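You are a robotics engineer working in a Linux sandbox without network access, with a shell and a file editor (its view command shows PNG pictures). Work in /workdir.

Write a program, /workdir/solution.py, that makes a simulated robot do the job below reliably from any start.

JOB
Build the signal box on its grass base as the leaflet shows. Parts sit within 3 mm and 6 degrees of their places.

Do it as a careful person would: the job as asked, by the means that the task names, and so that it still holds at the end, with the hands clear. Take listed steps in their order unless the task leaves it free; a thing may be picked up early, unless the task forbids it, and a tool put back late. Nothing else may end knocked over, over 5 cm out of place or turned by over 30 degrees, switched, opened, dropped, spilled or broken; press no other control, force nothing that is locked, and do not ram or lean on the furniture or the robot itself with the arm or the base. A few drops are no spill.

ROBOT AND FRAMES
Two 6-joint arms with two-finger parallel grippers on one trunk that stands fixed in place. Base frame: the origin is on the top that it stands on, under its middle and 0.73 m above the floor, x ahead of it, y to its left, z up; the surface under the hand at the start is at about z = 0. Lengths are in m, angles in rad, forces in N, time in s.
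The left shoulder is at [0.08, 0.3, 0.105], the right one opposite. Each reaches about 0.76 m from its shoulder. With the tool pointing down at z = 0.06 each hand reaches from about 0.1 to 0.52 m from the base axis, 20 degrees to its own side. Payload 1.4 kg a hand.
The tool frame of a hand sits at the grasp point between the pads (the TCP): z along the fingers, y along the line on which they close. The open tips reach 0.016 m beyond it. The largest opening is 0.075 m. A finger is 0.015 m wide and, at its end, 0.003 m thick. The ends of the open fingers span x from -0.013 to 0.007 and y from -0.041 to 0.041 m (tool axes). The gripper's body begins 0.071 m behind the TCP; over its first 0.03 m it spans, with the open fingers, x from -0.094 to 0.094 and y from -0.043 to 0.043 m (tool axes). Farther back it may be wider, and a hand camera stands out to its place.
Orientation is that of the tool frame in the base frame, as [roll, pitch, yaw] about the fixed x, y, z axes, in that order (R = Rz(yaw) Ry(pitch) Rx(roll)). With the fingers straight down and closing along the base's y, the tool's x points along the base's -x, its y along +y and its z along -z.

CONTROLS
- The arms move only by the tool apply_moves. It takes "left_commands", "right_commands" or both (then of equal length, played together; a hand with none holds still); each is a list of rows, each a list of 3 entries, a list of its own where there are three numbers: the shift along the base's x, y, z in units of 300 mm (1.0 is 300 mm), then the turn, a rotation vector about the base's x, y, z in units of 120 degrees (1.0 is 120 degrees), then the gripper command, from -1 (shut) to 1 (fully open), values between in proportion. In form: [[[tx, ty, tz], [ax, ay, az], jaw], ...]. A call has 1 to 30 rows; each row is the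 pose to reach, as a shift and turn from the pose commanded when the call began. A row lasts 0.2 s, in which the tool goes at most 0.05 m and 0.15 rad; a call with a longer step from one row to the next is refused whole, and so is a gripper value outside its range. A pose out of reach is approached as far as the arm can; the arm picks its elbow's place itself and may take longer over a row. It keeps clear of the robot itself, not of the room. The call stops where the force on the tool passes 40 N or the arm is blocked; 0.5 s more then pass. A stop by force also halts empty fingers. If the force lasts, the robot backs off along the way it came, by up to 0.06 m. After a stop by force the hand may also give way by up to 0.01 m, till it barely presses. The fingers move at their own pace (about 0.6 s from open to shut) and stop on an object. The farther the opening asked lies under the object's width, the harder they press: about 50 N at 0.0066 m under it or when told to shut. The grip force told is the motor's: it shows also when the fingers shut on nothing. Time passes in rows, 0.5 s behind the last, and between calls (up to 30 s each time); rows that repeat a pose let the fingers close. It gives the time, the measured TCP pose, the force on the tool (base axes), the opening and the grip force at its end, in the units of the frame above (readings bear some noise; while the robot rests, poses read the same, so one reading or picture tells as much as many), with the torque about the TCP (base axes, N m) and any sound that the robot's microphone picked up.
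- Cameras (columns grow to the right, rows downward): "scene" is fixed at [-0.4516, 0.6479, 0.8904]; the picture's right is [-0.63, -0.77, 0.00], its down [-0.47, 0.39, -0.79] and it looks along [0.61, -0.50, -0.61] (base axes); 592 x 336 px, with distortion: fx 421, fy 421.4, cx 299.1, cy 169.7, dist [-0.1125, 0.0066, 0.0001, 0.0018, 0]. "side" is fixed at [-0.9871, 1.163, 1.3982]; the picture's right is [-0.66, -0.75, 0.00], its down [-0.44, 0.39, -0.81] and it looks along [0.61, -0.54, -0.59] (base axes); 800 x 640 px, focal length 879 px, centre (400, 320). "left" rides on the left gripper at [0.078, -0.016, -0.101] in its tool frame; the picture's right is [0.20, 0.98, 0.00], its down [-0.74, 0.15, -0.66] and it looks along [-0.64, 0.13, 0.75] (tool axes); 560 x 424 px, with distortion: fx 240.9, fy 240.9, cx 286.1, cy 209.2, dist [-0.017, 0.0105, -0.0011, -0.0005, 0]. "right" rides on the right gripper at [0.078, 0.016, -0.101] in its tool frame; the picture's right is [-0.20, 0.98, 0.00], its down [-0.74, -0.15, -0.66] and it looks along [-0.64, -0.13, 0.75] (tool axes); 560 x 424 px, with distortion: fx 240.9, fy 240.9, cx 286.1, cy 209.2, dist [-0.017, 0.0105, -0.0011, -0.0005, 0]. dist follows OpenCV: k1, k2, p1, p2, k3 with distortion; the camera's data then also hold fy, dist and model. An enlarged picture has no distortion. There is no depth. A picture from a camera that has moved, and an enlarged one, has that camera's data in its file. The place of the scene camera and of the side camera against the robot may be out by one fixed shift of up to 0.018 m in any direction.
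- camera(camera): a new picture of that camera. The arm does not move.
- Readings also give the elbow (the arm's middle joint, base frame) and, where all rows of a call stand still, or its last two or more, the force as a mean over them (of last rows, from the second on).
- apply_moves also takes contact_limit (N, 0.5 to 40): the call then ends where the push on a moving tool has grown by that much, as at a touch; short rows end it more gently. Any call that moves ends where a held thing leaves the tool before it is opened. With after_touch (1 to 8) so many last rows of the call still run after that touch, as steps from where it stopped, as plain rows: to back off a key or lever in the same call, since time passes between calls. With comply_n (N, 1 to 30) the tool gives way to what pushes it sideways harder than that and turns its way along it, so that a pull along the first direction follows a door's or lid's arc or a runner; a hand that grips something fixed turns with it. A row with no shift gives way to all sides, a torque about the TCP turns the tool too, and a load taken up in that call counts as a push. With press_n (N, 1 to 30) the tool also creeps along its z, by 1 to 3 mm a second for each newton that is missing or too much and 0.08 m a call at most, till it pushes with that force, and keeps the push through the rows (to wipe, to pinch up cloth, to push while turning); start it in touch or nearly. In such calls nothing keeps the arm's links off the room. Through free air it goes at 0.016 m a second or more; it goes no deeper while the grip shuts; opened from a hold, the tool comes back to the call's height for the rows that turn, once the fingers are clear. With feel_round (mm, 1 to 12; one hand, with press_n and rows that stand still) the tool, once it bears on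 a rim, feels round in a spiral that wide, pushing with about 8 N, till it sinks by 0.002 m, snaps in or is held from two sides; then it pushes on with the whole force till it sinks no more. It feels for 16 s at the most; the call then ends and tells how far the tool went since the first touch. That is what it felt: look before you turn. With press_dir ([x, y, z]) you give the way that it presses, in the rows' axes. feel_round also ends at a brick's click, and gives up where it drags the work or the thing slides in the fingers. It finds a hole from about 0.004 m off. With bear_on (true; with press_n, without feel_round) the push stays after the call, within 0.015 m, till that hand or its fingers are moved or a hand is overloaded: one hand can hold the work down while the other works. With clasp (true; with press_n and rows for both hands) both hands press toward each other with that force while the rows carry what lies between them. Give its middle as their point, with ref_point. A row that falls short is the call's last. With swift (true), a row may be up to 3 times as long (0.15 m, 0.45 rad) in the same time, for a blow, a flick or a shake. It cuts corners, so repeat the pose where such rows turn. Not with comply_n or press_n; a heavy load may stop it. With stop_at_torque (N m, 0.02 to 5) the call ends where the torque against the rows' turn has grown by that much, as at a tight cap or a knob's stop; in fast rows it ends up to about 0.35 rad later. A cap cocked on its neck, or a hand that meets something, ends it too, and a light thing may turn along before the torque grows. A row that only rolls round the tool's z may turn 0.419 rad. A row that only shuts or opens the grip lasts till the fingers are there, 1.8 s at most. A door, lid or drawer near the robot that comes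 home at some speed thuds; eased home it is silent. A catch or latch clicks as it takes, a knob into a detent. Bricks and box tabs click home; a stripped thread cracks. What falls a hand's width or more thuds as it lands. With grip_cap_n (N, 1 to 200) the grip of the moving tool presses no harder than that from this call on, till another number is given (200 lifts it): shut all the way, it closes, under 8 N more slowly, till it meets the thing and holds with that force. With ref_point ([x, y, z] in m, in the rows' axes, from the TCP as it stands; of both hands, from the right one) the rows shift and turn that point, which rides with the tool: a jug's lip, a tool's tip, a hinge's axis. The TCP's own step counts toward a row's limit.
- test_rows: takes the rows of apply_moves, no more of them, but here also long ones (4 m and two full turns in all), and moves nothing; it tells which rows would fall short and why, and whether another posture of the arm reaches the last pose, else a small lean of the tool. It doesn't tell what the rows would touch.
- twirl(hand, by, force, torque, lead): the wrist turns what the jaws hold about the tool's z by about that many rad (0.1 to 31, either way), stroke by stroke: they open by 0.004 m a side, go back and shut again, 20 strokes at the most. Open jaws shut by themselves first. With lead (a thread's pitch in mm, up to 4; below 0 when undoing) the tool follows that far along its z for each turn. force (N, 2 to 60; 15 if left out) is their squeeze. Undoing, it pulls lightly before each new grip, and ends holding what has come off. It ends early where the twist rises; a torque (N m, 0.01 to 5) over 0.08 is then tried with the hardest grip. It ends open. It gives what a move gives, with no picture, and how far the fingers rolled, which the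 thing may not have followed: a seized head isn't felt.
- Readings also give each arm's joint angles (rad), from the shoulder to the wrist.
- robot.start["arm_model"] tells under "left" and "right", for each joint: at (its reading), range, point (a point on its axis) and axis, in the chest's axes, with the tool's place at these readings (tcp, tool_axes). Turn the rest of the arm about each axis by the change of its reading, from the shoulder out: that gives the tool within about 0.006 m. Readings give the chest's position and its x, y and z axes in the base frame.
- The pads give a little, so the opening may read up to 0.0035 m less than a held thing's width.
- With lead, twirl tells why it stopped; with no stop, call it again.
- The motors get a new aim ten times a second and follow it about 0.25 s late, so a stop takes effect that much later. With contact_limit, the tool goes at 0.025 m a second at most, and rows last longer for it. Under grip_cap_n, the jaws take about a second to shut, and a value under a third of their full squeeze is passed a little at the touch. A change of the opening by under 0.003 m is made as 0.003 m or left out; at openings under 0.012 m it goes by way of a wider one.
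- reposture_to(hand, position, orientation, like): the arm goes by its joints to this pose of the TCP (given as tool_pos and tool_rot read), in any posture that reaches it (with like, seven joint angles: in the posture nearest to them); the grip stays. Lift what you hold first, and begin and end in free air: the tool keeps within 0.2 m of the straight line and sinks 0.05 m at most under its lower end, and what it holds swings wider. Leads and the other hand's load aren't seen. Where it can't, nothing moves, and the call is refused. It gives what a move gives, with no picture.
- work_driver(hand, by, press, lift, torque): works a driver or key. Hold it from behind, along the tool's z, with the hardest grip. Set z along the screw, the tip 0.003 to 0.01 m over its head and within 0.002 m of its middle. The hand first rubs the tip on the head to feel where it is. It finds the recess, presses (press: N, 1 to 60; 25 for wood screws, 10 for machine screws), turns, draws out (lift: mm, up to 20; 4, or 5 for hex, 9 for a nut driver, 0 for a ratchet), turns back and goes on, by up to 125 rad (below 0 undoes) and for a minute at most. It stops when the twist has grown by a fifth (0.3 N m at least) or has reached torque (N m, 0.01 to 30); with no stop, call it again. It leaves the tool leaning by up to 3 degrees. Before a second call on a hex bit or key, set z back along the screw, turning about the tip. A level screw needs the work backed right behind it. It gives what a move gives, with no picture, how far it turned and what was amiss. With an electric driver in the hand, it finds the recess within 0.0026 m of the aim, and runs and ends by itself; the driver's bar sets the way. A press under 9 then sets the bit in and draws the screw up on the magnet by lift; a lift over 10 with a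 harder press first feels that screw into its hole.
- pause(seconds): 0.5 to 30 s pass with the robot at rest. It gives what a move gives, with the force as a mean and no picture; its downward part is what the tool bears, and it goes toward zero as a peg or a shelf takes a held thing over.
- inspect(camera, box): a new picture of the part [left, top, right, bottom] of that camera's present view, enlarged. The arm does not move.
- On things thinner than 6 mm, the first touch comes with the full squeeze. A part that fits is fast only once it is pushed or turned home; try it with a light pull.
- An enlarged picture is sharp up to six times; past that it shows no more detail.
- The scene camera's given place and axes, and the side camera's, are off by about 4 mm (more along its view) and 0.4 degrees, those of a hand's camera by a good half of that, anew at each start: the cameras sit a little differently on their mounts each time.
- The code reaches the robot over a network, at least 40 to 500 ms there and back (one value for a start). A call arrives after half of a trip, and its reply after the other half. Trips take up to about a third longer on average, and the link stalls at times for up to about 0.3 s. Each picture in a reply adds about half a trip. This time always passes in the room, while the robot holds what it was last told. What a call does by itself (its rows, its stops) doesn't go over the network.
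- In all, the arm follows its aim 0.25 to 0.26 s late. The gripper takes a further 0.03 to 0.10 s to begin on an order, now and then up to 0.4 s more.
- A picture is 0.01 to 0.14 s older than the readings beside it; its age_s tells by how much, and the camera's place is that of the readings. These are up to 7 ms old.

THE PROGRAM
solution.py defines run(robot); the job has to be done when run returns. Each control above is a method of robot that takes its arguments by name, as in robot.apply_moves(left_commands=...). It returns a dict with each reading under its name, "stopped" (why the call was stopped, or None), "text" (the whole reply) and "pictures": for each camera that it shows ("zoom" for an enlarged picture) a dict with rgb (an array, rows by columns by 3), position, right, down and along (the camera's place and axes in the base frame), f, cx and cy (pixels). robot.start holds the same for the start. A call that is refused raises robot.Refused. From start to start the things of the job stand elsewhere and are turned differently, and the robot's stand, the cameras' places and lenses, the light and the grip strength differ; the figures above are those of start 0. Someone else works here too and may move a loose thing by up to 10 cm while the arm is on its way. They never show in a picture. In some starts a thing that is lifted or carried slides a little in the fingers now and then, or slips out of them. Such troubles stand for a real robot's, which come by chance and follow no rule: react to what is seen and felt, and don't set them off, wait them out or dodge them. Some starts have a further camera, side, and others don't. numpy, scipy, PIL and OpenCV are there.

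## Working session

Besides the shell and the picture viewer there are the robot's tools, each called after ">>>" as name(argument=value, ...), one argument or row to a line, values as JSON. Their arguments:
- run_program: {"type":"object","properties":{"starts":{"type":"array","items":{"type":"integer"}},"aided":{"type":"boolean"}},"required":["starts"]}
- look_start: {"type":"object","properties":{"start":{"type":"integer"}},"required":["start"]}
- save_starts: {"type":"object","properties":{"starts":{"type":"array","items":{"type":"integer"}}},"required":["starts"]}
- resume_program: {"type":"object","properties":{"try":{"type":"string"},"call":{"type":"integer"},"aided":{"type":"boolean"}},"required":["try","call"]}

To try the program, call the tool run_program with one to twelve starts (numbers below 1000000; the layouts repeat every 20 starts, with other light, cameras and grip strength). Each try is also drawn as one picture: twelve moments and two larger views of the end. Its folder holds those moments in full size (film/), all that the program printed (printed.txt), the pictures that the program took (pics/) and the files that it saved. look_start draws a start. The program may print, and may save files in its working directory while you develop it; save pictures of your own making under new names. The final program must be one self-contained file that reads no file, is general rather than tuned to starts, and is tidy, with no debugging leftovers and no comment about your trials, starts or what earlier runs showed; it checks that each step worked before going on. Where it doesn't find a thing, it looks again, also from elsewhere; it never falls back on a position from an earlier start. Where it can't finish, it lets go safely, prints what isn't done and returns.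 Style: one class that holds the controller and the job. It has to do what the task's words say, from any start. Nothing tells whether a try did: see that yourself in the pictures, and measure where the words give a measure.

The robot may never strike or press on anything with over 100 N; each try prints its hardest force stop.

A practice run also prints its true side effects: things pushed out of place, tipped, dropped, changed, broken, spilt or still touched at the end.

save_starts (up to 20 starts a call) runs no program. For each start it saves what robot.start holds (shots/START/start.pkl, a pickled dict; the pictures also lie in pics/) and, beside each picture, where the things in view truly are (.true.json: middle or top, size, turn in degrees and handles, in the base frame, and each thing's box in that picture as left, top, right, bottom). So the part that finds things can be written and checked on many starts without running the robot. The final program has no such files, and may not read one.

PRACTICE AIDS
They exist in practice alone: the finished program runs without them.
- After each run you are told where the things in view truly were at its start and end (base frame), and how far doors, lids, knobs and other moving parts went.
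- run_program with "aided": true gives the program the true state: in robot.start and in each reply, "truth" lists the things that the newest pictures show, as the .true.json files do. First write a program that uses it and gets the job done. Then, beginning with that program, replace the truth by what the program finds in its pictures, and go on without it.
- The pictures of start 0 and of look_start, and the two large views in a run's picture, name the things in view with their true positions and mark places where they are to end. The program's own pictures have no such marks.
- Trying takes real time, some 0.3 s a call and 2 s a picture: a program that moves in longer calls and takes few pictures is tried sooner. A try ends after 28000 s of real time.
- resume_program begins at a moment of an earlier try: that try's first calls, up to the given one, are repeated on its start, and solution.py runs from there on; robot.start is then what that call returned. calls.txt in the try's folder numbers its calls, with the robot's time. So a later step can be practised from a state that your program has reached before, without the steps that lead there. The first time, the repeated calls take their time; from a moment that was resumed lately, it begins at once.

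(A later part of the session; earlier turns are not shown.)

```bash
cd /workdir && cat src/d_vis.py src/e_arm.py
```

```text
# ---------------------------------------------------------------- pictures

FRONT = 0.56                  # how far ahead things are looked for


def paint_table():
    """For each cell of the colour grid, how strongly it speaks for each paint (clipped log odds)."""
    cells = np.stack(np.indices(GRID_SIZE), -1).reshape(-1, 3).astype("f4") * GRID_STEP + GRID_START
    density = np.zeros((len(cells), len(PAINT)), "f4")
    for paint, share, (red, green, light), (red_slope, green_slope, coupling), deviations in COLOURS:
        d_light = cells[:, 2] - light
        d_red = cells[:, 0] - red - red_slope * d_light
        d_green = cells[:, 1] - green - green_slope * d_light - coupling * d_red
        square = ((np.c_[d_red, d_green, d_light] / deviations) ** 2).sum(1)
        density[:, PAINT[paint]] += share * (1 + square / 8) ** -5.5 / np.prod(deviations)
    usual = 0.3 * density[:, PAINT["wood"]] + 0.7 * density.mean(1) + 0.02
    return np.log(np.minimum(0.08 + density / usual[:, None], 5))


def prepare(picture):
    """A picture without distortion, with its pixels sorted into the colour grid."""
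    rgb, f = picture["rgb"], picture["f"]
    centre = np.array([picture["cx"], picture["cy"]]) - 0.5
    if picture.get("dist") is not None:
        lens, ideal = (np.array([[f, 0, centre[0]], [0, fy, centre[1]], [0, 0, 1]]) for fy in (picture.get("fy", f), f))
        maps = cv2.initUndistortRectifyMap(lens, np.array(picture["dist"], float), None, ideal, rgb.shape[1::-1], cv2.CV_32FC1)
        rgb = cv2.remap(rgb, *maps, cv2.INTER_CUBIC, borderMode=cv2.BORDER_REPLICATE)
    image = cv2.GaussianBlur(rgb.astype("f4"), (0, 0), 0.6)
    r, g, b = np.log(image + 8).transpose(2, 0, 1)
    cell = np.rint((np.dstack([r - g, g - b, (r + g + b) / 3]) - GRID_START) / GRID_STEP).astype(int)
    return SimpleNamespace(image=image, f=f, centre=centre, size=np.array(rgb.shape[1::-1]),
                           cells=np.ravel_multi_index(tuple(cell.transpose(2, 0, 1)), GRID_SIZE, "clip").astype("i4"),
                           told=frame(picture["position"], picture["right"], picture["down"], picture["along"]))


def pixels(view, points):
    return points[..., :2] / np.maximum(points[..., 2:], MM) * view.f + view.centre


def within(view, px, border=0):
    return (px[..., 0] > border) & (px[..., 1] > border) & (px[..., 0] < view.size[0] - 1 - border) & (px[..., 1] < view.size[1] - 1 - border)


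def pixel_index(view, px):
    column, row = (np.clip(px[..., i] + 0.5, 0, view.size[i] - 1).astype("i4") for i in (0, 1))
    return row * view.size[0] + column


def odds(view, px, paints):
    return view.table.ravel()[view.cells.ravel()[pixel_index(view, px)] * len(PAINT) + paints]


def flow(view, T, points):
    """How the pixels of a thing's points move with its twist: one 2 x 6 matrix a point."""
    seen = carry(T, points)
    depth = np.maximum(seen[:, 2], 10 * MM)[:, None, None]
    shift = (T[:2, :3] - seen[:, :2, None] / depth * T[2, :3]) * view.f / depth
    return np.concatenate([shift, np.cross(points[:, None], shift)], 2)


def outline(view, scene, taps, most):
    """Visible edge points of the scene's first thing, with the paints due at pixel offsets across each edge."""
    shape, T = scene[0]
    edge = shape.edge
    seen, turned = carry(T, edge.points), edge.directions @ T[:3, :3].T
    facing = np.einsum("ijk,ik->ij", edge.sides @ T[:3, :3].T, seen) < 0
    depth, px = np.maximum(seen[:, 2:], MM), pixels(view, seen)
    along = turned[:, :2] - seen[:, :2] / depth * turned[:, 2:]
    length = norm(along) * edge.step * view.f / depth[:, 0]
    shown = np.where(edge.smooth, facing[:, 0] != facing[:, 1], facing.any(1)) & (seen[:, 2] > 0.02) & within(view, px, 5)
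    shown &= ~view.arms[pixel_index(view, px)]
    i = np.flatnonzero(shown & (norm(along) > 0.15) & (edge.phase < length / max(2.5, length[shown].sum() / most)))
    i = i[cast(scene, (px[i] - view.centre) / view.f)[0] > seen[i, 2] - 0.4 * MM]
    along = along[i] / norm(along[i])[:, None]
    across = np.c_[-along[:, 1], along[:, 0]]
    offsets = np.r_[-np.array(taps[::-1]), taps]
    spots = px[i, None] + across[:, None] * offsets[:, None]
    depth, index, paint, normal = (a.reshape((len(i), len(offsets)) + a.shape[1:])
                                   for a in cast(scene, (spots.reshape(-1, 2) - view.centre) / view.f))
    a, b = len(taps) - 1, len(taps)
    contrast = paint[:, a] != paint[:, b]
    broken = ((normal[:, a] * normal[:, b]).sum(1) < 0.8) | (np.abs(np.minimum(depth[:, a], 9) - np.minimum(depth[:, b], 9)) > 3 * MM)
    good = (contrast | broken) & ((index[:, a] == 0) | (index[:, b] == 0)) & (paint != PAINT["robot"]).all(1)
    return SimpleNamespace(points=edge.points[i][good], px=px[i][good], along=along[good], across=across[good],
                           spots=spots[good], paints=paint[good], contrast=contrast[good])


def coarse_step(view, scene, offset, prior, reach, rng):
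    """The twist that lays the thing's paints best on the picture, by a random search that narrows."""
    edge = outline(view, scene, [1.3, max(3, reach / 5), max(5, reach / 2)], 350)
    if len(edge.px) < 8:
        return np.zeros(6)
    J = flow(view, scene[0][1], edge.points)
    stiffness = inv(prior)
    scatter = np.linalg.cholesky(inv(stiffness + np.einsum("iak,ial->kl", J, J) / len(J) / (reach / 2) ** 2))
    taps = rng.permutation(edge.paints.size)[:420]
    spots, paints = edge.spots.reshape(-1, 2)[taps].astype("f4"), edge.paints.ravel()[taps].astype("i4")
    J = J[taps // 6].reshape(-1, 6).astype("f4")
    best = np.zeros((1, 6))
    for scale, count in ((1, 700), (0.4, 250), (0.2, 250), (0.1, 200)):
        twists = np.r_[best, best[rng.integers(len(best), size=count)] + scale * rng.normal(size=(count, 6)) @ scatter.T]
        moved = spots + (twists.astype("f4") @ J.T).reshape(len(twists), -1, 2)
        score = 150 * odds(view, moved, paints).mean(1) - 0.5 * (((twists + offset) @ stiffness) * (twists + offset)).sum(1)
        best = twists[np.argsort(-score)[:8]]
    return best[0]


def fine_step(view, scene, offset, prior, reach):
    """One robust least-squares step onto the picture's edges, with its information and the share that fits."""
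    edge = outline(view, scene, [1.3, 3], 1100)
    if len(edge.px) < 8:
        return None
    steps = np.arange(-reach - 1.5, reach + 1.6, 0.5)
    lines = edge.px[:, None] + edge.across[:, None] * steps[:, None]
    profile = sum(cv2.remap(view.image, (lines + edge.along[:, None] * s).astype("f4"), None, cv2.INTER_LINEAR,
                            borderMode=cv2.BORDER_REPLICATE) for s in (-1.5, 0, 1.5)) / 3
    slope, steps = norm(profile[:, 4:] - profile[:, :-4]), steps[3:-3]
    before, peak, after = slope[:, :-2], slope[:, 1:-1], slope[:, 2:]
    spots = edge.spots[:, None] + (edge.across[:, None] * steps[:, None])[:, :, None]
    due, swapped = (odds(view, spots, paints[:, None]).mean(2) for paints in (edge.paints, edge.paints[:, ::-1]))
    merit = (peak >= np.maximum(before, after)) * peak / (peak + 30) / (1 + np.exp(-2 * due)) / (1 + np.exp(2 * (swapped - due)))
    pick = np.arange(len(merit)), (merit * np.exp(-(steps / reach) ** 2)).argmax(1)
    bend = np.minimum(before[pick] - 2 * peak[pick] + after[pick], -1e-6)
    miss = steps[pick[1]] + np.clip(0.25 * (before[pick] - after[pick]) / bend, -0.25, 0.25)
    J = np.einsum("ia,iak->ik", edge.across, flow(view, scene[0][1], edge.points))
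    stiffness, twist = inv(prior), np.zeros(6)
    for width in np.geomspace(reach, max(1, reach / 3), 6):
        weight = merit[pick] / (1 + ((miss - J @ twist) / width) ** 2) ** 2
        information, pull = J.T @ (weight[:, None] * J), J.T @ (weight * miss)
        twist = np.linalg.solve(information + stiffness, pull - stiffness @ offset)
    fits = (np.abs(miss - J @ twist) < 1.3) & (merit[pick] > 0.15)
    return SimpleNamespace(twist=twist, information=information, edge=edge, fits=fits,
                           quality=(fits & edge.contrast).sum() / (edge.contrast.sum() + 4))


def align(view, scene, prior, rng):
    """Fits the scene's first thing to the picture, starting at its pose there, which has the given covariance."""
    shape, start = scene[0]
    J = flow(view, start, shape.box)
    reach = min(2.5 * np.sqrt(np.median(np.einsum("iak,kl,ial->i", J, prior, J))), 200)
    T, fit = start, None
    while reach > 4:
        T = T @ nudge(coarse_step(view, [(shape, T)] + scene[1:], twist_of(inv(start) @ T), prior, reach, rng))
        reach /= 2.5
    for reach in (4, 3, 2):
        fit = fine_step(view, [(shape, T)] + scene[1:], twist_of(inv(start) @ T), prior, reach)
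        if fit is None:
            return None
        T = fit.pose = T @ nudge(fit.twist)
    return fit


def coarse_rays(view):
    """The rays of every third pixel, and a function that spreads what they meet over all pixels."""
    grid = np.stack(np.meshgrid(*(np.arange(1, size, 3) for size in view.size)), -1)

    def mask(hits, rim=0):
        hits = cv2.dilate(hits.reshape(grid.shape[:2]).astype("f4"), np.ones((2 * rim + 1, 2 * rim + 1)))
        return cv2.resize(hits, view.size.tolist()).ravel() > 0.1

    return (grid.reshape(-1, 2) - view.centre) / view.f, mask


def blocked(middles, radii, rays):
    """Which rays meet one of some balls in front of the camera."""
    along = np.c_[rays, np.ones(len(rays))] @ middles.T / np.sqrt(1 + (rays ** 2).sum(1, keepdims=True))
    return ((along > 0) & ((middles ** 2).sum(1) - along ** 2 < radii ** 2)).any(1)


def account(view, hiding, bearing, sides):
    """Notes which pixels are free to show something new, being on the bench and not of a thing that hides it,
    and how well the bare wood, or a thing that may bear it, accounts for their colours."""
    rays, mask = coarse_rays(view)
    _, index, paints, _ = cast(hiding + bearing, rays)
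    world = np.c_[rays, np.ones(len(rays))] @ view.camera[:3, :3].T
    x, y, _ = (view.camera[:3, 3] + world * (view.camera[2, 3] / np.maximum(-world[:, 2:], 1e-3))).T
    borne, off = index >= len(hiding), (x > FRONT + 0.02) | (x < 0) | (y < sides[0]) | (y > sides[1])
    view.clear = ~(view.arms | mask((index >= 0) & ~borne))
    view.free = view.clear & ~mask(off & ~borne)
    cells = view.cells.ravel()
    view.usual = np.maximum(view.table[cells[:, None], [PAINT["wood"], PAINT["board"]]].max(1), -1)
    for paint in np.unique(paints[borne]):
        near = mask(borne & (paints == paint), 1)
        view.usual[near] = np.maximum(view.usual[near], view.table[cells[near], paint])


def support(view, px, paints):
    """Which pixels are free, and how much more they speak for these paints than for what is usual there."""
    index = pixel_index(view, px)
    votes = view.table.ravel()[view.cells.ravel()[index] * len(PAINT) + paints] - view.usual[index]
    return view.free[index] & within(view, px), np.maximum(votes, -0.8)


def level_poses(spots):
    """Poses from rows of x, y, z and yaw."""
    return pose(spots[..., :3], spots[..., 3:4] * (0, 0, 1))


def guesses(thing, rest, views, rng, highest, lean):
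    """Poses at which a thing agrees best with the views' colours, the best first. It rests on a given side,
    up to some height above the table, and leans by about so much."""
    normals, paints = thing.skin.normals @ rest[:3, :3].T, thing.skin.paints
    weights = ((normals[:, 2] > -0.5 - lean) & (paints != PAINT["board"])) / np.sqrt(np.bincount(paints)[paints])
    used = rng.choice(len(paints), 120, p=weights / weights.sum())
    rest = pose(-np.r_[carry(rest, thing.skin.points[used]).mean(0)[:2], carry(rest, thing.solid.probes)[:, 2].min()]) @ rest
    points, normals, paints = carry(rest, thing.skin.points[used]).astype("f4"), normals[used].astype("f4"), paints[used]

    def placed(spots):
        return level_poses(spots) @ pose(turn=spots[:, [4, 5, 5]] * (1, 1, 0))

    def score(spots):
        total, poses = 0, placed(spots)
        for view in views:
            T = (inv(view.camera) @ poses).astype("f4")
            seen = carry(T, points)
            facing = -np.einsum("nik,nik->ni", normals @ T[:, :3, :3].transpose(0, 2, 1), seen)
            free, votes = support(view, pixels(view, seen), paints)
            weights = free * np.maximum(facing, 0) / np.einsum("nik,nik->ni", seen, seen)
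            total += weights.sum(1) * np.log1p((weights * votes).sum(1) / (weights.sum(1) + 1e-6))
        corners = carry(poses @ rest, thing.box)
        return total - 1e6 * (np.maximum(corners[..., 0].max(1) - FRONT, 0) + np.maximum(-corners[..., 2].min(1) - 0.006, 0))

    seeds = []
    for view in views:
        px, sample = rng.uniform(0, view.size, (40000, 2)), rng.integers(len(used), size=40000)
        hot = np.multiply(*support(view, px, paints[sample])) > 1.5
        rays = np.c_[(px[hot] - view.centre) / view.f, np.ones(hot.sum())] @ view.camera[:3, :3].T
        spots = np.c_[np.zeros((len(rays), 2)), highest * rng.random(len(rays)) ** 3, rng.uniform(-np.pi, np.pi, len(rays)),
                      lean * rng.normal(size=(len(rays), 2))]
        local = carry(placed(spots), points[sample[hot], None])[:, 0]
        hits = view.camera[:3, 3] + rays * ((local[:, 2] - view.camera[2, 3]) / np.minimum(rays[:, 2], -1e-3))[:, None]
        seeds.append(np.c_[(hits - local)[:, :2], spots[:, 2:]])
    seeds = rng.permutation(np.concatenate(seeds))[:4000]
    if not len(seeds):
        return []
    size = norm(thing.half)
    spots = seeds[distinct(placed(seeds) @ rest, score(seeds), thing, 0.6 * size)]
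    for step in np.geomspace(0.25 * size + 2 * MM, MM, 16 if lean else 8):
        turn = 1.5 * step / size
        steps = rng.normal(size=(len(spots), 28, 6)) * (step, step, min(step, highest / 6), turn, turn * bool(lean), turn * bool(lean))
        steps[:, :4] = np.outer(np.arange(4), (0, 0, 0, np.pi / 2, 0, 0))
        steps[:, 4:10, :2] = np.c_[np.cos(spots[:, 3]), np.sin(spots[:, 3])][:, None] * rng.normal(size=(len(spots), 6, 1)) * size / 2
        tried = spots[:, None] + steps
        tried[..., 2] = tried[..., 2].clip(0, highest)
        scores = score(tried.reshape(-1, 6)).reshape(len(spots), -1)
        spots = tried[np.arange(len(spots)), scores.argmax(1)]
    poses = placed(spots) @ rest
    return list(poses[distinct(poses, scores.max(1), thing, 0.3 * size)])


def panel_near(thing, middle, views, rng):
    """The pose near a point at which a panel's rim has the most contrast."""
    spots = np.array([[*middle[:2], 0, 0]])
    for step, count in zip(np.geomspace(0.05, 0.002, 7), (3000, 600, 400, 300, 300, 200, 200)):
        spots = spots[rng.integers(len(spots), size=count)] + rng.normal(size=(count, 4)) * (step, step, 0, 2 * step)
        points, total = thing.rim + np.array([1, -1])[:, None, None, None] * thing.inward * (step / 3 + MM), 0
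        for view in views:
            px = pixels(view, carry(inv(view.camera) @ level_poses(spots), points))
            index = pixel_index(view, px)
            light, clear = np.log(view.image[..., 2].ravel()[index] + 8), (view.clear[index] & within(view, px)).all(0)
            total += (np.clip(light[0] - light[1], -0.4, 0.4) * clear).sum(1)
        spots = spots[np.argsort(-total)[:10]]
    return level_poses(spots[0])


def distinct(poses, scores, thing, apart):
    """The indices of the best poses, leaving out each that lies near a better one."""
    corners, left, kept = carry(poses, thing.box), np.argsort(-scores), []
    while len(left) and len(kept) < 20:
        kept.append(left[0])
        alike = carry(poses[left[0]] @ thing.twins, thing.box)
        left = left[norm(corners[left, None] - alike).mean(2).min(1) > apart]
    return kept


# ---------------------------------------------------------------- the arms

SHOULDER = {"left": pose((0.06, 0.3, 0.1052)), "right": pose((0.06, -0.3, 0.1052))}
UPPER_ARM, FOREARM, WRIST, TCP = 0.264, 0.2522, 0.074, np.array([0.044, 0, 0.1663])
LINKS = np.array([(0, 0, 0), (0.02, 0, 0), (0, 0, UPPER_ARM), (0, 0, FOREARM), (0, 0, WRIST), (0, 0, 0)])
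AXES = np.array([(0, 0, 1), (0, 1, 0), (0, 1, 0), (0, 1, 0), (-1, 0, 0), (0, 0, 1)])
LIMITS = np.array([(-2.0, -1.536, 0.2, -1.296, -1.536, -2.059), (2.0, 2.059, 2.814, 1.776, 1.536, 2.059)])
WIDEST = 0.075
EYE = {"left": "left eye", "right": "right eye"}
OTHER = {"left": "right", "right": "left"}

# Deviations of an arm's errors: its stand's pose, and for each joint its offset, its sag and its play.
PLAY = np.array([0.06, 0.06, 0.06, 0.15, 0.15, 0.15]) * DEG
ARM_DEVIATIONS = np.r_[np.array([8, 4, 2.5]) * MM, np.array([0.3, 0.3, 0.3, 0.6, 0.7, 0.8, 2.5, 2, 2]) * DEG, [0.03] * 6, PLAY]
USUAL_ERRORS = np.r_[np.zeros(12), 0, 0.03, 0.03, 0.055, 0.05, 0, np.zeros(6)]

# Balls that cover an arm: the link that carries each, its middle there and its radius (mm).
BALLS = np.array([(0, 0, 0, -50, 42), (0, 10, 0, 0, 56),
                  *[(1, 0, 0, z, 45) for z in (60, 110, 160, 210)], (2, -20, 0, 0, 68),
                  *[(2, -40, 0, z, 45) for z in (50, 100, 150, 200)], (3, 0, 0, 0, 48), (3, -45, 0, 70, 45), (4, 0, 0, 0, 42),
                  (6, -44, 0, -120, 45), (6, -65, 0, -85, 60), (6, -15, 0, -85, 60), (6, 78, 0, -115, 42), (6, -15, 0, -25, 50)])
MAST = np.array([(-0.2 * z, 0, z, 0.05) for z in np.arange(0, 0.7, 0.05)])

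# A finger's sections from the tip back, each as corners of tool x, tool z and the thickness there (mm).
FINGER = (((-9, 16, 2.5), (6.5, 16, 2.5)), ((8, -12, 7), (-33, -12, 5)), ((8, -35, 14.5), (-56, -38, 10)),
          ((8, -76, 31), (-94, -60, 16), (-94, -76, 31)))


def links(q):
    """The frames of the six links and of the tool, from the shoulder."""
    steps = pose(LINKS, AXES * q[..., None])
    frames = [steps[..., 0, :, :]]
    for i in range(1, 6):
        frames.append(frames[-1] @ steps[..., i, :, :])
    return np.stack(frames + [frames[-1] @ pose(TCP)], -3)


def joints_for(T):
    """The joint angles that bring the tool to poses given from the shoulder."""
    x, z = T[..., :3, 0], T[..., :3, 2]
    wrist = T[..., :3, 3] - T[..., :3, :3] @ TCP
    swing = np.arctan2(wrist[..., 1], wrist[..., 0])
    c, s = np.cos(swing), np.sin(swing)
    pitch = np.arctan2(z[..., 0] * c + z[..., 1] * s, z[..., 2]) % (2 * np.pi)
    out = norm(wrist[..., :2]) - LINKS[1, 0] - WRIST * np.sin(pitch)
    up = wrist[..., 2] - WRIST * np.cos(pitch)
    elbow = np.arccos(np.clip((out ** 2 + up ** 2 - UPPER_ARM ** 2 - FOREARM ** 2) / (2 * UPPER_ARM * FOREARM), -1, 1))
    lift = np.arctan2(out, up) - np.arctan2(FOREARM * np.sin(elbow), UPPER_ARM + FOREARM * np.cos(elbow))
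    level = np.stack([np.cos(pitch) * c, np.cos(pitch) * s, -np.sin(pitch)], -1)
    return np.stack([swing, lift, elbow, pitch - lift - elbow, np.arcsin(np.clip(z[..., 1] * c - z[..., 0] * s, -1, 1)),
                     np.arctan2((np.cross(level, x) * z).sum(-1), (level * x).sum(-1))], -1)


def leeway(q):
    return np.minimum(q - LIMITS[0], LIMITS[1] - q).min(-1)


def bend(q, errors):
    """How far the joints truly are from their readings: offset, sag under the gripper's weight, and play."""
    pitches = np.cumsum(q[..., 1:4], -1)
    gripper = WRIST + 0.046 * np.cos(q[..., 4])
    reach = np.sin(pitches) * np.stack(np.broadcast_arrays(UPPER_ARM, FOREARM, gripper), -1)
    levers = np.zeros_like(q)
    levers[..., 1:4] = np.cumsum(reach[..., ::-1], -1)[..., ::-1]
    levers[..., 4] = 0.046 * np.sin(q[..., 4]) * np.cos(pitches[..., 2])
    return errors[..., 6:12] + errors[..., 12:18] * levers + errors[..., 18:24]


def true_links(hand, q, errors):
    return (SHOULDER[hand] @ nudge(errors[..., :6]))[..., None, :, :] @ links(q + bend(q, errors))


def balls(frames):
    """Middles and radii of the balls that cover an arm."""
    carriers = frames[..., BALLS[:, 0], :3, :]
    middles = np.einsum("...bij,bj->...bi", carriers[..., :3], BALLS[:, 1:4] * MM) + carriers[..., 3]
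    return np.concatenate([middles, np.broadcast_to(BALLS[:, 4:] * MM, middles.shape[:-1] + (1,))], -1)


def ball_gap(a, b):
    return (norm(a[..., :, None, :3] - b[..., None, :, :3]) - a[..., :, None, 3] - b[..., None, :, 3]).min((-1, -2))


@lru_cache(None)
def gripper(hand, opening, spacing=1.0):
    """The shape of a hand at an opening given in whole millimetres."""
    half, side = opening / 2, -16 if hand == "left" else 16
    fingers = [piece([(x, s * (half + y), z) for x, z, thickness in a + b for y in (0, thickness)], "robot")
               for s in (1, -1) for a, b in zip(FINGER, FINGER[1:])]
    camera = piece([(x, side + y, z) for y in both(22) for x, z in ((64, -110), (92, -84), (116, -110), (86, -140), (0, -112), (0, -140))], "robot")
    return body(fingers + [box((-97, 12), both(max(half + 35, 58)), (-117, -60), "robot"), camera,
                           box((-78, -10), both(34), (-205, -117), "robot")], spacing)


def coverage(cameras, points):
    """How well hand cameras show points in the part of the picture that the fingers leave free, and from which side."""
    x, y, z = np.moveaxis(carry(inv(cameras), points), -1, 0)
    sights = cameras[..., None, :3, 3] - points
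    ranges = norm(sights)
    shown = (np.abs(x) < 1.05 * z) & (y > -0.8 * z) & (y < -0.1 * z)
    return shown * np.clip(0.33 / ranges, 0, 1) ** 2 * np.clip(1.5 * sights[..., 2] / ranges, 0, 1), sights / ranges[..., None]


def grasps_of(thing):
    """All tool poses at which the fingers can take a part, in its frame, with their widths and costs."""
    pitches, depths = (a.ravel() for a in np.meshgrid(np.arange(0, 360, 7.5) * DEG, (1, 4, 8, 13)))
    leans = pose(turn=np.outer(pitches, (0, 1, 0))) @ pose(np.c_[0 * depths + 1.2, 0 * depths, depths - 16] * MM)
    found = []
    for pinch_ in thing.pinches:
        for y in (pinch_.axis, -pinch_.axis):
            z = np.array([0, 0, -1] if abs(y[2]) < 0.5 else [1, 0, 0])
            tools = frame(pinch_.middle, np.cross(y, z), y, z) @ leans
            free = gap(gripper("left", round(pinch_.width / MM) + 8), tools, thing.solid, np.eye(4)) > MM
            found.append((tools[free], np.full(free.sum(), pinch_.width), pinch_.cost + ((14 - depths[free]) / 10) ** 3))
    return [np.concatenate(column) for column in zip(*found)]


def apart(thing, A, B):
    """How far a thing's corners lie apart at two poses, at the most."""
    return norm(carry(A, thing.box) - carry(B, thing.box)).max(-1)
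```

```bash
cd /workdir && sed -n 1,420p src/f_job.py
```

```text
# ---------------------------------------------------------------- the job

BACK_WALL = 0.68              # how far ahead the arms may go at the most
SURE = 0.5                    # the share of a thing's edges that must fit for it to count as seen
STRADDLE = (0.014, 0.009, 0.006)    # how much wider than a part the fingers open to take it, as the room allows
RELEASE = (0.009, 0.006)            # the same, to let it go
BENCH = (-0.84, 0.32)         # how far the bench goes to each side of the wall board
BOARDS = {"wall board": ("window wall", "short wall", "floor", "levers"), "roof board": ("roof", "cabin", "stairs")}
SEARCH_ORDER = ("base", "roof", "cabin", "floor", "window wall", "long wall", "stairs", "door wall", "short wall",
                "levers", "chimney", "butt", "stove")


class Builder:
    """Builds the signal box. A step that goes wrong raises RuntimeError, and the part is tried afresh."""

    def __init__(self, robot):
        self.robot, self.reading = robot, dict(robot.start)
        self.rng = np.random.default_rng(0)
        self.table = paint_table()
        self.kit = make_kit()
        self.things = {**self.kit, **make_furniture()}
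        self.lost = set(self.things) - {"feet"}
        self.grasps = lru_cache(None)(lambda name: grasps_of(self.kit[name]))
        self.misses = dict.fromkeys(self.kit, 0)
        self.setbacks, self.width = 0, dict.fromkeys(HANDS, 0)
        self.q = {hand: joints_for(inv(SHOULDER[hand]) @ self.read(hand)) for hand in HANDS}
        self.jaw = dict.fromkeys(HANDS, WIDEST)
        self.errors = {hand: USUAL_ERRORS.copy() for hand in HANDS}
        self.lens = robot.start["pictures"]
        self.mount = {hand: inv(self.read(hand)) @ prepare(self.lens[hand]).told for hand in HANDS}
        self.pose = {**{EYE[hand]: self.mount[hand] for hand in HANDS}, **dict.fromkeys(self.things, np.eye(4))}
        self.parent = {**{EYE[hand]: hand for hand in HANDS}, **dict.fromkeys(self.things)}
        blocks = {**dict.fromkeys(HANDS, np.diag(ARM_DEVIATIONS ** 2)), **dict.fromkeys(EYE.values(), spread(1.5, 0.25)),
                  **dict.fromkeys(self.things, np.zeros((6, 6)))}
        ends = np.cumsum([len(block) for block in blocks.values()])
        self.slot = {key: slice(end - len(blocks[key]), end) for key, end in zip(blocks, ends)}
        self.cov = block_diag(*blocks.values())
        self.views = []
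        self.ground, self.front, self.sides = 0.09, 0.5, (-0.41, 0.6)

    # ---- what is where: one Kalman filter over the arms' errors, the cameras' mounts and the things

    def read(self, hand):
        return pose(self.reading[hand + "_tool_pos"], Rotation.from_euler("xyz", self.reading[hand + "_tool_rot"]).as_rotvec())

    def known(self):
        return [name for name in self.things if not self.lost & {name, self.parent[name]}]

    def where(self, key):
        if key in HANDS:
            return true_links(key, self.q[key], self.errors[key])[-1]
        return np.eye(4) if key is None else self.where(self.parent[key]) @ self.pose[key]

    def locate(self, key):
        """The pose of a hand, camera or thing, and how it changes with the filter's state."""
        J = np.zeros((6, len(self.cov)))
        if key in HANDS:
            tools = true_links(key, self.q[key], self.errors[key] + 1e-5 * np.eye(25, 24, -1))[:, -1]
            J[:, self.slot[key]] = (inv(tools[0]) @ tools[1:])[:, [0, 1, 2, 2, 0, 1], [3, 3, 3, 1, 2, 0]].T / 1e-5
        elif key is not None:
            J = adjoint(inv(self.pose[key])) @ self.locate(self.parent[key])[1]
            J[:, self.slot[key]] += np.eye(6)
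        return self.where(key), J

    def relate(self, viewer, key):
        """Like locate, as seen from another hand, camera or thing."""
        (A, JA), (B, JB) = self.locate(viewer), self.locate(key)
        return inv(A) @ B, JB - adjoint(inv(B) @ A) @ JA

    def assume(self, name, T, covariance):
        slot = self.slot[name]
        self.pose[name], self.parent[name] = T, None
        self.lost.discard(name)
        self.cov[slot], self.cov[:, slot] = 0, 0
        self.cov[slot, slot] = covariance

    def attach(self, name, parent):
        """From now on the thing moves with that hand or thing, or with nothing."""
        change = np.eye(len(self.cov))
        self.pose[name], change[self.slot[name]] = self.relate(parent, name)
        self.parent[name], self.cov = parent, change @ self.cov @ change.T

    def loosen(self, name, covariance):
        self.cov[self.slot[name], self.slot[name]] += covariance

    def doubt(self, name):
        """How a thing may have shifted unnoticed: in the fingers, in its seat or on the table."""
        if self.parent[name] in HANDS:
            return about(inv(self.pose[name]) @ at(z=8), spread((5, 0.3, 5), (0.7, 8, 0.7)))
        middle = pose(self.things[name].middle, twist_of(inv(self.where(name)))[3:])
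        return about(middle, spread(1.5, 2) if self.parent[name] else spread((6, 6, 0.5), (0.5, 0.5, 5)))

    def correct(self, viewer, name, seen, information):
        """Takes in a measured pose of a thing, given with its information."""
        total = np.zeros(len(self.cov))
        for _ in range(2):
            T, H = self.relate(viewer, name)
            gain = self.cov @ H.T @ np.linalg.solve(np.eye(6) + information @ H @ self.cov @ H.T, information)
            step = gain @ (twist_of(inv(T) @ seen) + H @ total) - total
            total += step
            for hand in HANDS:
                self.errors[hand] += step[self.slot[hand]]
            for key in self.pose:
                self.pose[key] = self.pose[key] @ nudge(step[self.slot[key]])
        self.cov -= gain @ H @ self.cov
        self.cov = (self.cov + self.cov.T) / 2

    def posture(self, joints):
        """Notes the arms' joint readings; a joint's play is forgotten as it turns."""
        for hand, q in joints.items():
            kept = np.exp(-np.maximum(np.abs(q - self.q[hand]) - 3e-4, 0) / 0.3)
            play = np.arange(len(self.cov))[self.slot[hand]][18:]
            self.errors[hand][18:] *= kept
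            self.cov[play] *= kept[:, None]
            self.cov[:, play] *= kept
            self.cov[play, play] += (1 - kept ** 2) * PLAY ** 2
            self.q[hand] = q

    # ---- looking

    def snap(self, hand, window=None):
        """A picture from a hand's camera: all of it, or a window enlarged."""
        if window is None:
            view = prepare(self.robot.camera(camera=hand)["pictures"][hand])
        else:
            view = prepare(self.robot.inspect(camera=hand, box=[int(v) for v in window])["pictures"]["zoom"])
        self.posture({hand: joints_for(inv(SHOULDER[hand]) @ view.told @ inv(self.mount[hand]))})
        view.hand, view.table, view.q = hand, self.table, dict(self.q)
        view.grippers = {h: gripper(h, round(self.reading[h + "_opening"] / MM)) for h in HANDS}
        arms = np.concatenate([self.arm_balls(h, self.q[h])[:14 if h != hand else 9] for h in HANDS] + [MAST])
        rays, mask = coarse_rays(view)
        view.arms = mask(blocked(carry(inv(self.where(EYE[hand])), arms[:, :3]), arms[:, 3], rays))
        return view

    def window(self, hand, points):
        """The part of a hand camera's picture that holds some points."""
        lens = self.lens[hand]
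        size, seen = np.array(lens["rgb"].shape[1::-1]), carry(inv(self.where(EYE[hand])), points)
        px = np.clip(seen[:, :2] / np.maximum(seen[:, 2:], MM) * lens["f"] + (lens["cx"], lens["cy"]), 0, size)
        span = size * np.clip(((np.ptp(px, axis=0) + 24) / size).max(), 1 / 6, 0.75)
        corner = np.clip((px.min(0) + px.max(0) - span) / 2, 0, size - span)
        return *corner, *(corner + span)

    def scene(self, view, without=None):
        """All that is known, as the view's camera should see it."""
        camera = inv(self.where(EYE[view.hand]))
        return ([(self.things[name], camera @ self.where(name)) for name in self.known() if name != without]
                + [(view.grippers[hand], camera @ self.where(hand)) for hand in HANDS])

    def measure(self, view, name):
        """Fits a known thing to a view and learns from it. True if it is there, False if not, None if the view can't tell."""
        thing, eye, others = self.things[name], EYE[view.hand], self.scene(view, name)
        T, H = self.relate(eye, name)
        noise = about(pose(thing.middle, twist_of(inv(T))[3:]),
                      spread((0.25, 0.25, 0.3 + 0.1 * norm(T[:3, 3]) / norm(thing.half)), 0.15))
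        prior = H @ self.cov @ H.T + noise
        due = outline(view, [(thing, T)] + others, [1.3, 3], 300).contrast.sum()
        if due < 16:
            return None
        fit = align(view, [(thing, T)] + others, prior, self.rng)
        if not fit or fit.quality < 0.65:
            wider = align(view, [(thing, T)] + others, prior + self.doubt(name), self.rng)
            fit = wider if wider and wider.quality > (fit.quality + 0.12 if fit else 0) else fit
        if not fit or fit.quality < SURE:
            return False if due > 40 and (not fit or fit.quality < 0.3) else None
        information = np.linalg.solve(np.eye(6) + 0.3 * fit.information @ noise, 0.3 * fit.information)
        miss = twist_of(inv(T) @ fit.pose)
        if miss @ np.linalg.solve(np.eye(6) + information @ H @ self.cov @ H.T, information) @ miss > 25:
            self.loosen(name, self.doubt(name))
        self.correct(eye, name, fit.pose, information)
        return True

    def observe(self, hand, points=None):
        """Takes a picture, of all or round some points, and measures the parts in it. Returns those that it shows."""
        view = self.snap(hand, None if points is None else self.window(hand, points))
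        shown = []
        for name in filter(self.kit.__contains__, self.known()):
            there = self.measure(view, name)
            if there is not None:
                self.misses[name] = 0 if there else self.misses[name] + 1
            if there:
                shown.append(name)
        return shown

    def recall(self, view):
        """Notes, from all that has been learnt since, where a kept view was taken and what stood round it."""
        self.posture(view.q)
        view.camera = self.where(EYE[view.hand])
        view.around = self.scene(view)

    def likeness(self, name, T, views, most, lean):
        """Refines a guess at a part's pose in the views that show it best. Returns the share of its edges that fit, and the pose."""
        thing = self.things[name]
        riders = [(self.things[rider], self.pose[rider]) for rider in self.kit if self.parent[rider] == name]

        def scene(view):
            return [(shape, inv(view.camera) @ T @ P) for shape, P in [(thing, np.eye(4))] + riders] + view.around

        middle = pose(thing.middle, twist_of(inv(T))[3:])
        prior, slack = about(middle, spread(3, (lean, lean, 6))), about(middle, spread(2, 2.5 if name == "base" else 0.7))
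        counts = np.array([outline(view, scene(view), [1.3, 3], 2000).contrast.sum() for view in views])
        fitting, due = 0, 20
        for i in np.argsort(-counts)[:min(most, (counts >= 12).sum())]:
            fit = align(views[i], scene(views[i]), prior + slack, self.rng)
            weights = np.where(fit.edge.contrast, 1, 0.5) if fit else np.ones(counts[i])
            fitting, due = fitting + (weights @ fit.fits if fit else 0), due + weights.sum()
            if fit and fit.quality > 0.4:
                information = np.linalg.solve(np.eye(6) + fit.information @ slack, fit.information)
                prior = inv(inv(prior) + information)
                T = T @ nudge(prior @ information @ twist_of(inv(T) @ views[i].camera @ fit.pose))
        return fitting / due, T

    def fits_in(self, name, T):
        """Whether a part could be at a pose without being inside another."""
        points = carry(T, self.things[name].skin.points[:200])
        return all((nearness(self.things[other].solid, carry(inv(self.where(other)), points)) < MM).mean() < 0.35
                   for other in self.known() if other in self.kit)

    def search(self, name, views, fallen):
        """How well a part fits the views at best, on any side and anywhere, and its pose there. One that has fallen may lean or lie on others."""
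        thing = self.things[name]
        ways = [(0.13, 0), (0.13, 0.5)] if fallen else [(0.018, 0)]
        found = [self.likeness(name, T, views, 2, 0.5 + 12 * lean) for rest in thing.rests for highest, lean in ways
                 for T in [T for T in guesses(thing, rest, views, self.rng, highest, lean) if self.fits_in(name, T)][:4]]
        found = [T for _, T in sorted(found, key=lambda entry: -entry[0])[:2]]
        found += [T @ turn for T in found[:1 + (not fallen)] for turn in thing.half_turns[2 * (not fallen):]
                  if apart(thing, turn, thing.twins).min() > MM]
        found += [self.where(name), self.seats(name)[0]] if fallen else []
        found = [self.likeness(name, T, views, 6, 0.5 + 2 * fallen) for T in found]
        return max([entry for entry in found if self.fits_in(name, entry[1])], key=lambda entry: entry[0], default=(0, None))

    def adopt(self, name, T, views, fallen=False):
        """Takes a pose for a part's and refines it, and the arms' errors with it, in the views."""
        thing, lean = self.things[name], 3 if fallen else 0.7
        if name == "base":
            T = level_poses(np.r_[T[:2, 3], 0, np.arctan2(T[1, 0], T[0, 0])])
        doubt = spread((30, 30, 0.3), (0.1, 0.1, 10)) if name == "base" else spread(4, (lean, lean, 0.2 / norm(thing.half)))
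        self.assume(name, T, about(pose(thing.middle, twist_of(inv(T))[3:]), doubt))
        self.misses[name] = 0
        for view in views:
            self.posture(view.q)
            self.measure(view, name)

    def uncover(self, fallen=False):
        """Works out what in the kept views isn't known yet; what has fallen may lie on the other parts."""
        for view in self.views:
            self.recall(view)
            bearers = [self.things[name] for name in (self.kit if fallen else ())] + [self.things["wall board"]]
            bearing = [any(shape is bearer for bearer in bearers) for shape, _ in view.around]
            account(view, *([entry for entry, bears in zip(view.around, bearing) if bears == side] for side in (False, True)), self.sides)

    def find(self, names, least, fallen=False):
        """Searches the kept views for those of some parts that are lost. Returns the likely places of any that aren't found."""
        hints, news = [], True
        for name in sorted(self.lost & set(names), key=SEARCH_ORDER.index):
            if news:
                self.uncover(fallen)
            likeness, T = self.search(name, self.views, fallen)
            news = likeness > least
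            if news:
                self.adopt(name, T, self.views, fallen)
            elif likeness > 0.25:
                hints.append(carry(T, self.things[name].middle[None])[0])
        self.take({})
        return hints

    def blind_spot(self, tried):
        """The place on the bench that the kept views show worst, apart from those tried."""
        points = self.rng.uniform((0.08, self.sides[0] + 0.06, 0.015), (FRONT - 0.03, self.sides[1] - 0.06, 0.015), (3000, 3))
        seen = 3 * (norm(points[:, None, :2] - np.reshape(tried, (-1, 3))[:, :2]) < 0.1).sum(1) + 0.3 * norm(points - (0.28, 0, 0))
        for name in self.known():
            seen += 9 * (nearness(self.things[name].solid, carry(inv(self.where(name)), points)) < 4 * MM)
        for view in self.views:
            px = pixels(view, carry(inv(view.camera), points))
            seen += coverage(view.camera, points)[0] * within(view, px) * view.free[pixel_index(view, px)]
        return points[seen.argmin()]

    def seek(self, names, hints, fallen=False):
        """Looks for parts till all are found: closely where they seem to be, and where the bench hasn't been seen."""
        tried = []
        for attempt in range(10):
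            if not self.lost & set(names):
                return
            fresh = [hint for hint in hints if (norm(np.reshape(tried, (-1, 3)) - hint) < 0.03).sum() < 2]
            for middle in fresh:
                self.study(middle, 0.04)
            tried += fresh
            for _ in range(2 * bool(attempt or not fresh)):
                tried.append(self.blind_spot(tried))
                self.study(tried[-1], 0.07)
            hints = self.find(names, max(0.6 - 0.025 * attempt, 0.45), fallen)
        if self.lost & set(names):
            raise RuntimeError("can't find the " + ", ".join(self.lost & set(names)))

    def study(self, middle, half):
        """Looks at a place from two sides, with the nearer hand that is free."""
        hand = "left" if middle[1] > 0.03 else "right"
        hand = OTHER[hand] if self.load(hand) else hand
        self.park(OTHER[hand])
        for _ in range(2):
            self.scout(hand, middle, (half, half))
        self.uncover()

    def find_panel(self, name, near):
        self.lost.add(name)
        self.uncover()
        self.assume(name, panel_near(self.things[name], near, self.views, self.rng), 0)
        self.take({})

    def survey(self):
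        """Looks over the bench, tunes both arms on the base, and finds the leaflet, the parts and their boards."""
        for hand in HANDS:
            self.park(hand)
        for hand in HANDS:
            side = np.sign(SHOULDER[hand][1, 3])
            for middle, half in [((0.3, 0), (0.1, 0.12))] * 2 + [((0.3, 0.23 * side), (0.21, 0.32))] * 5 + [((0.54, 0.2 * side), (0.04, 0.2))]:
                self.scout(hand, middle, half)
            self.park(hand)
        self.discover()

    def discover(self):
        self.uncover()
        self.views.sort(key=lambda view: -(view.free & (self.table[view.cells.ravel(), PAINT["grass"]] > 1)).sum() / view.f ** 2)
        for view in self.views[:6]:
            likeness, T = self.search("base", [view], False)
            if likeness > SURE:
                self.adopt("base", T, self.views)
                break
        self.find_panel("leaflet", (0.52, self.where("base")[1, 3]))
        self.lost.add("base")
        self.find(self.kit, 0.6)
        for board, names in BOARDS.items():
            self.seek(names, self.find(names, 0.6))
            self.find_panel(board, np.mean([self.where(name)[:3, 3] for name in names], 0))
            self.sides = self.where("wall board")[1, 3] + np.array(BENCH)
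        self.seek(self.kit, self.find(self.kit, 0.6))
        self.ground, self.front = 0, BACK_WALL

    def refind(self, name, fallen):
        """Looks anew for a part that isn't where it was, with the arms kept above it."""
        last = self.where(name)
        tallest = max(carry(self.where(n), self.things[n].box)[:, 2].max() for n in self.kit if name in (n, self.parent[n]))
        self.attach(name, None)
        self.lost.add(name)
        self.views, self.ground = [], min(tallest, 0.11)
        for _ in range(2):
            self.study(last[:3, 3], 0.11)
        self.seek([name], self.find([name], 0.6, fallen), fallen)
        self.ground = 0

    # ---- moving

    def solve(self, hand, tools):
        """The joint readings at which the tool truly has these poses."""
        errors = self.errors[hand]
        q = joints_for(inv(SHOULDER[hand] @ nudge(errors[:6])) @ tools)
        return q - bend(q - errors[6:12], errors)

    def load(self, hand):
        return next((name for name in self.known() if self.parent[name] == hand), None)

    def arm_balls(self, hand, q):
        return balls(true_links(hand, q, self.errors[hand]))

    def room(self, hand, q, opening=None, others=None, without=None):
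        """The clearance of an arm, and of what it holds, at several joint readings."""
        frames = true_links(hand, q, self.errors[hand])
        tools, spheres, load = frames[:, -1], balls(frames), self.load(hand)
        movers = [(gripper(hand, round((opening or self.reading[hand + "_opening"]) / MM)), tools)]
        if load and load != without:
            movers.append((self.things[load].solid, tools @ self.pose[load]))
        middles, radii = spheres[:, 4:14, :3], spheres[0, 4:14, 3]
        others = self.arm_balls(OTHER[hand], self.q[OTHER[hand]]) if others is None else others
        gaps = [ball_gap(spheres[:, 2:], np.r_[others, MAST]) - 0.01, ball_gap(spheres[:, 14:18], spheres[:, 2:6]) + 0.01]
        for points, radius in [(middles, radii)] + [(carry(poses, shape.corners.reshape(-1, 3) if shape is not movers[0][0] else shape.probes), 0)
                                                    for shape, poses in movers]:
            x, y, z = np.moveaxis(points, -1, 0)
            fences = [z - self.ground, 0.9 * (np.minimum(self.front + 0.4 * z, BACK_WALL) - x), y - self.sides[0] - 0.03, self.sides[1] + 0.15 - y]
            gaps.append((np.min(fences, 0) - radius).min(1))
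        for name in self.known():
            if name not in (load, without):
                solid, T = self.things[name].solid, self.where(name)
                gaps += [gap(shape, poses, solid, T) for shape, poses in movers]
                gaps.append((nearness(solid, carry(inv(T), middles)) - radii).min(1))
        return np.min(gaps, 0)

    def take(self, reply):
        self.reading.update(reply)
        self.posture({hand: joints_for(inv(SHOULDER[hand]) @ self.read(hand)) for hand in HANDS})

    def play(self, hand, poses, **options):
        """Runs through tool poses as they are read; True if a touch that was felt for has ended it.
        Each call starts from the pose reached, which makes up for the soft joints."""
        for first in range(0, len(poses), 30):
            start = poses[first - 1] if first else self.read(hand)
            rows = [[((T[:3, 3] - start[:3, 3]) / 0.3).tolist(), (twist_of(T @ inv(start))[3:] / (120 * DEG)).tolist(),
                     2 * self.jaw[hand] / WIDEST - 1] for T in poses[first:first + 30]]
            self.take(self.robot.apply_moves(**{hand + "_commands": rows}, **options))
            if self.load(hand) and self.jaw[hand] == 0 and not self.holds(hand):
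                raise RuntimeError(f"the {self.load(hand)} has slipped out of the fingers")
            if self.reading["stopped"] and not options:
                raise RuntimeError(f"the {hand} arm was stopped: {self.reading['stopped']}")
            if self.reading["stopped"]:
                return True
        return False

    def follow(self, hand, path, pace, **options):
        """Runs along joint readings, easing in and out, at no more than the given way in each row."""
        tools = links(path)[:, -1]
        turns = Rotation.from_matrix(tools[1:, :3, :3] @ tools[:-1, :3, :3].transpose(0, 2, 1)).magnitude()
        way = np.r_[0, np.cumsum(np.maximum(norm(np.diff(tools[:, :3, 3], axis=0)) / pace, turns / 0.13) + 1e-9)]
        share = np.linspace(0, 1, int(1.5 * way[-1]) + 2)[1:]
        q = np.stack([np.interp(way[-1] * share ** 2 * (3 - 2 * share), way, angles) for angles in path.T], 1)
        return self.play(hand, SHOULDER[hand] @ links(np.r_[q, q[-1:], q[-1:]])[:, -1], **options)

    def travel(self, hand, goal):
        """Goes by the joints to a posture, over or round whatever is in the way: detours are tried, and the best is bettered."""
        ends = np.array([self.q[hand], goal])
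```

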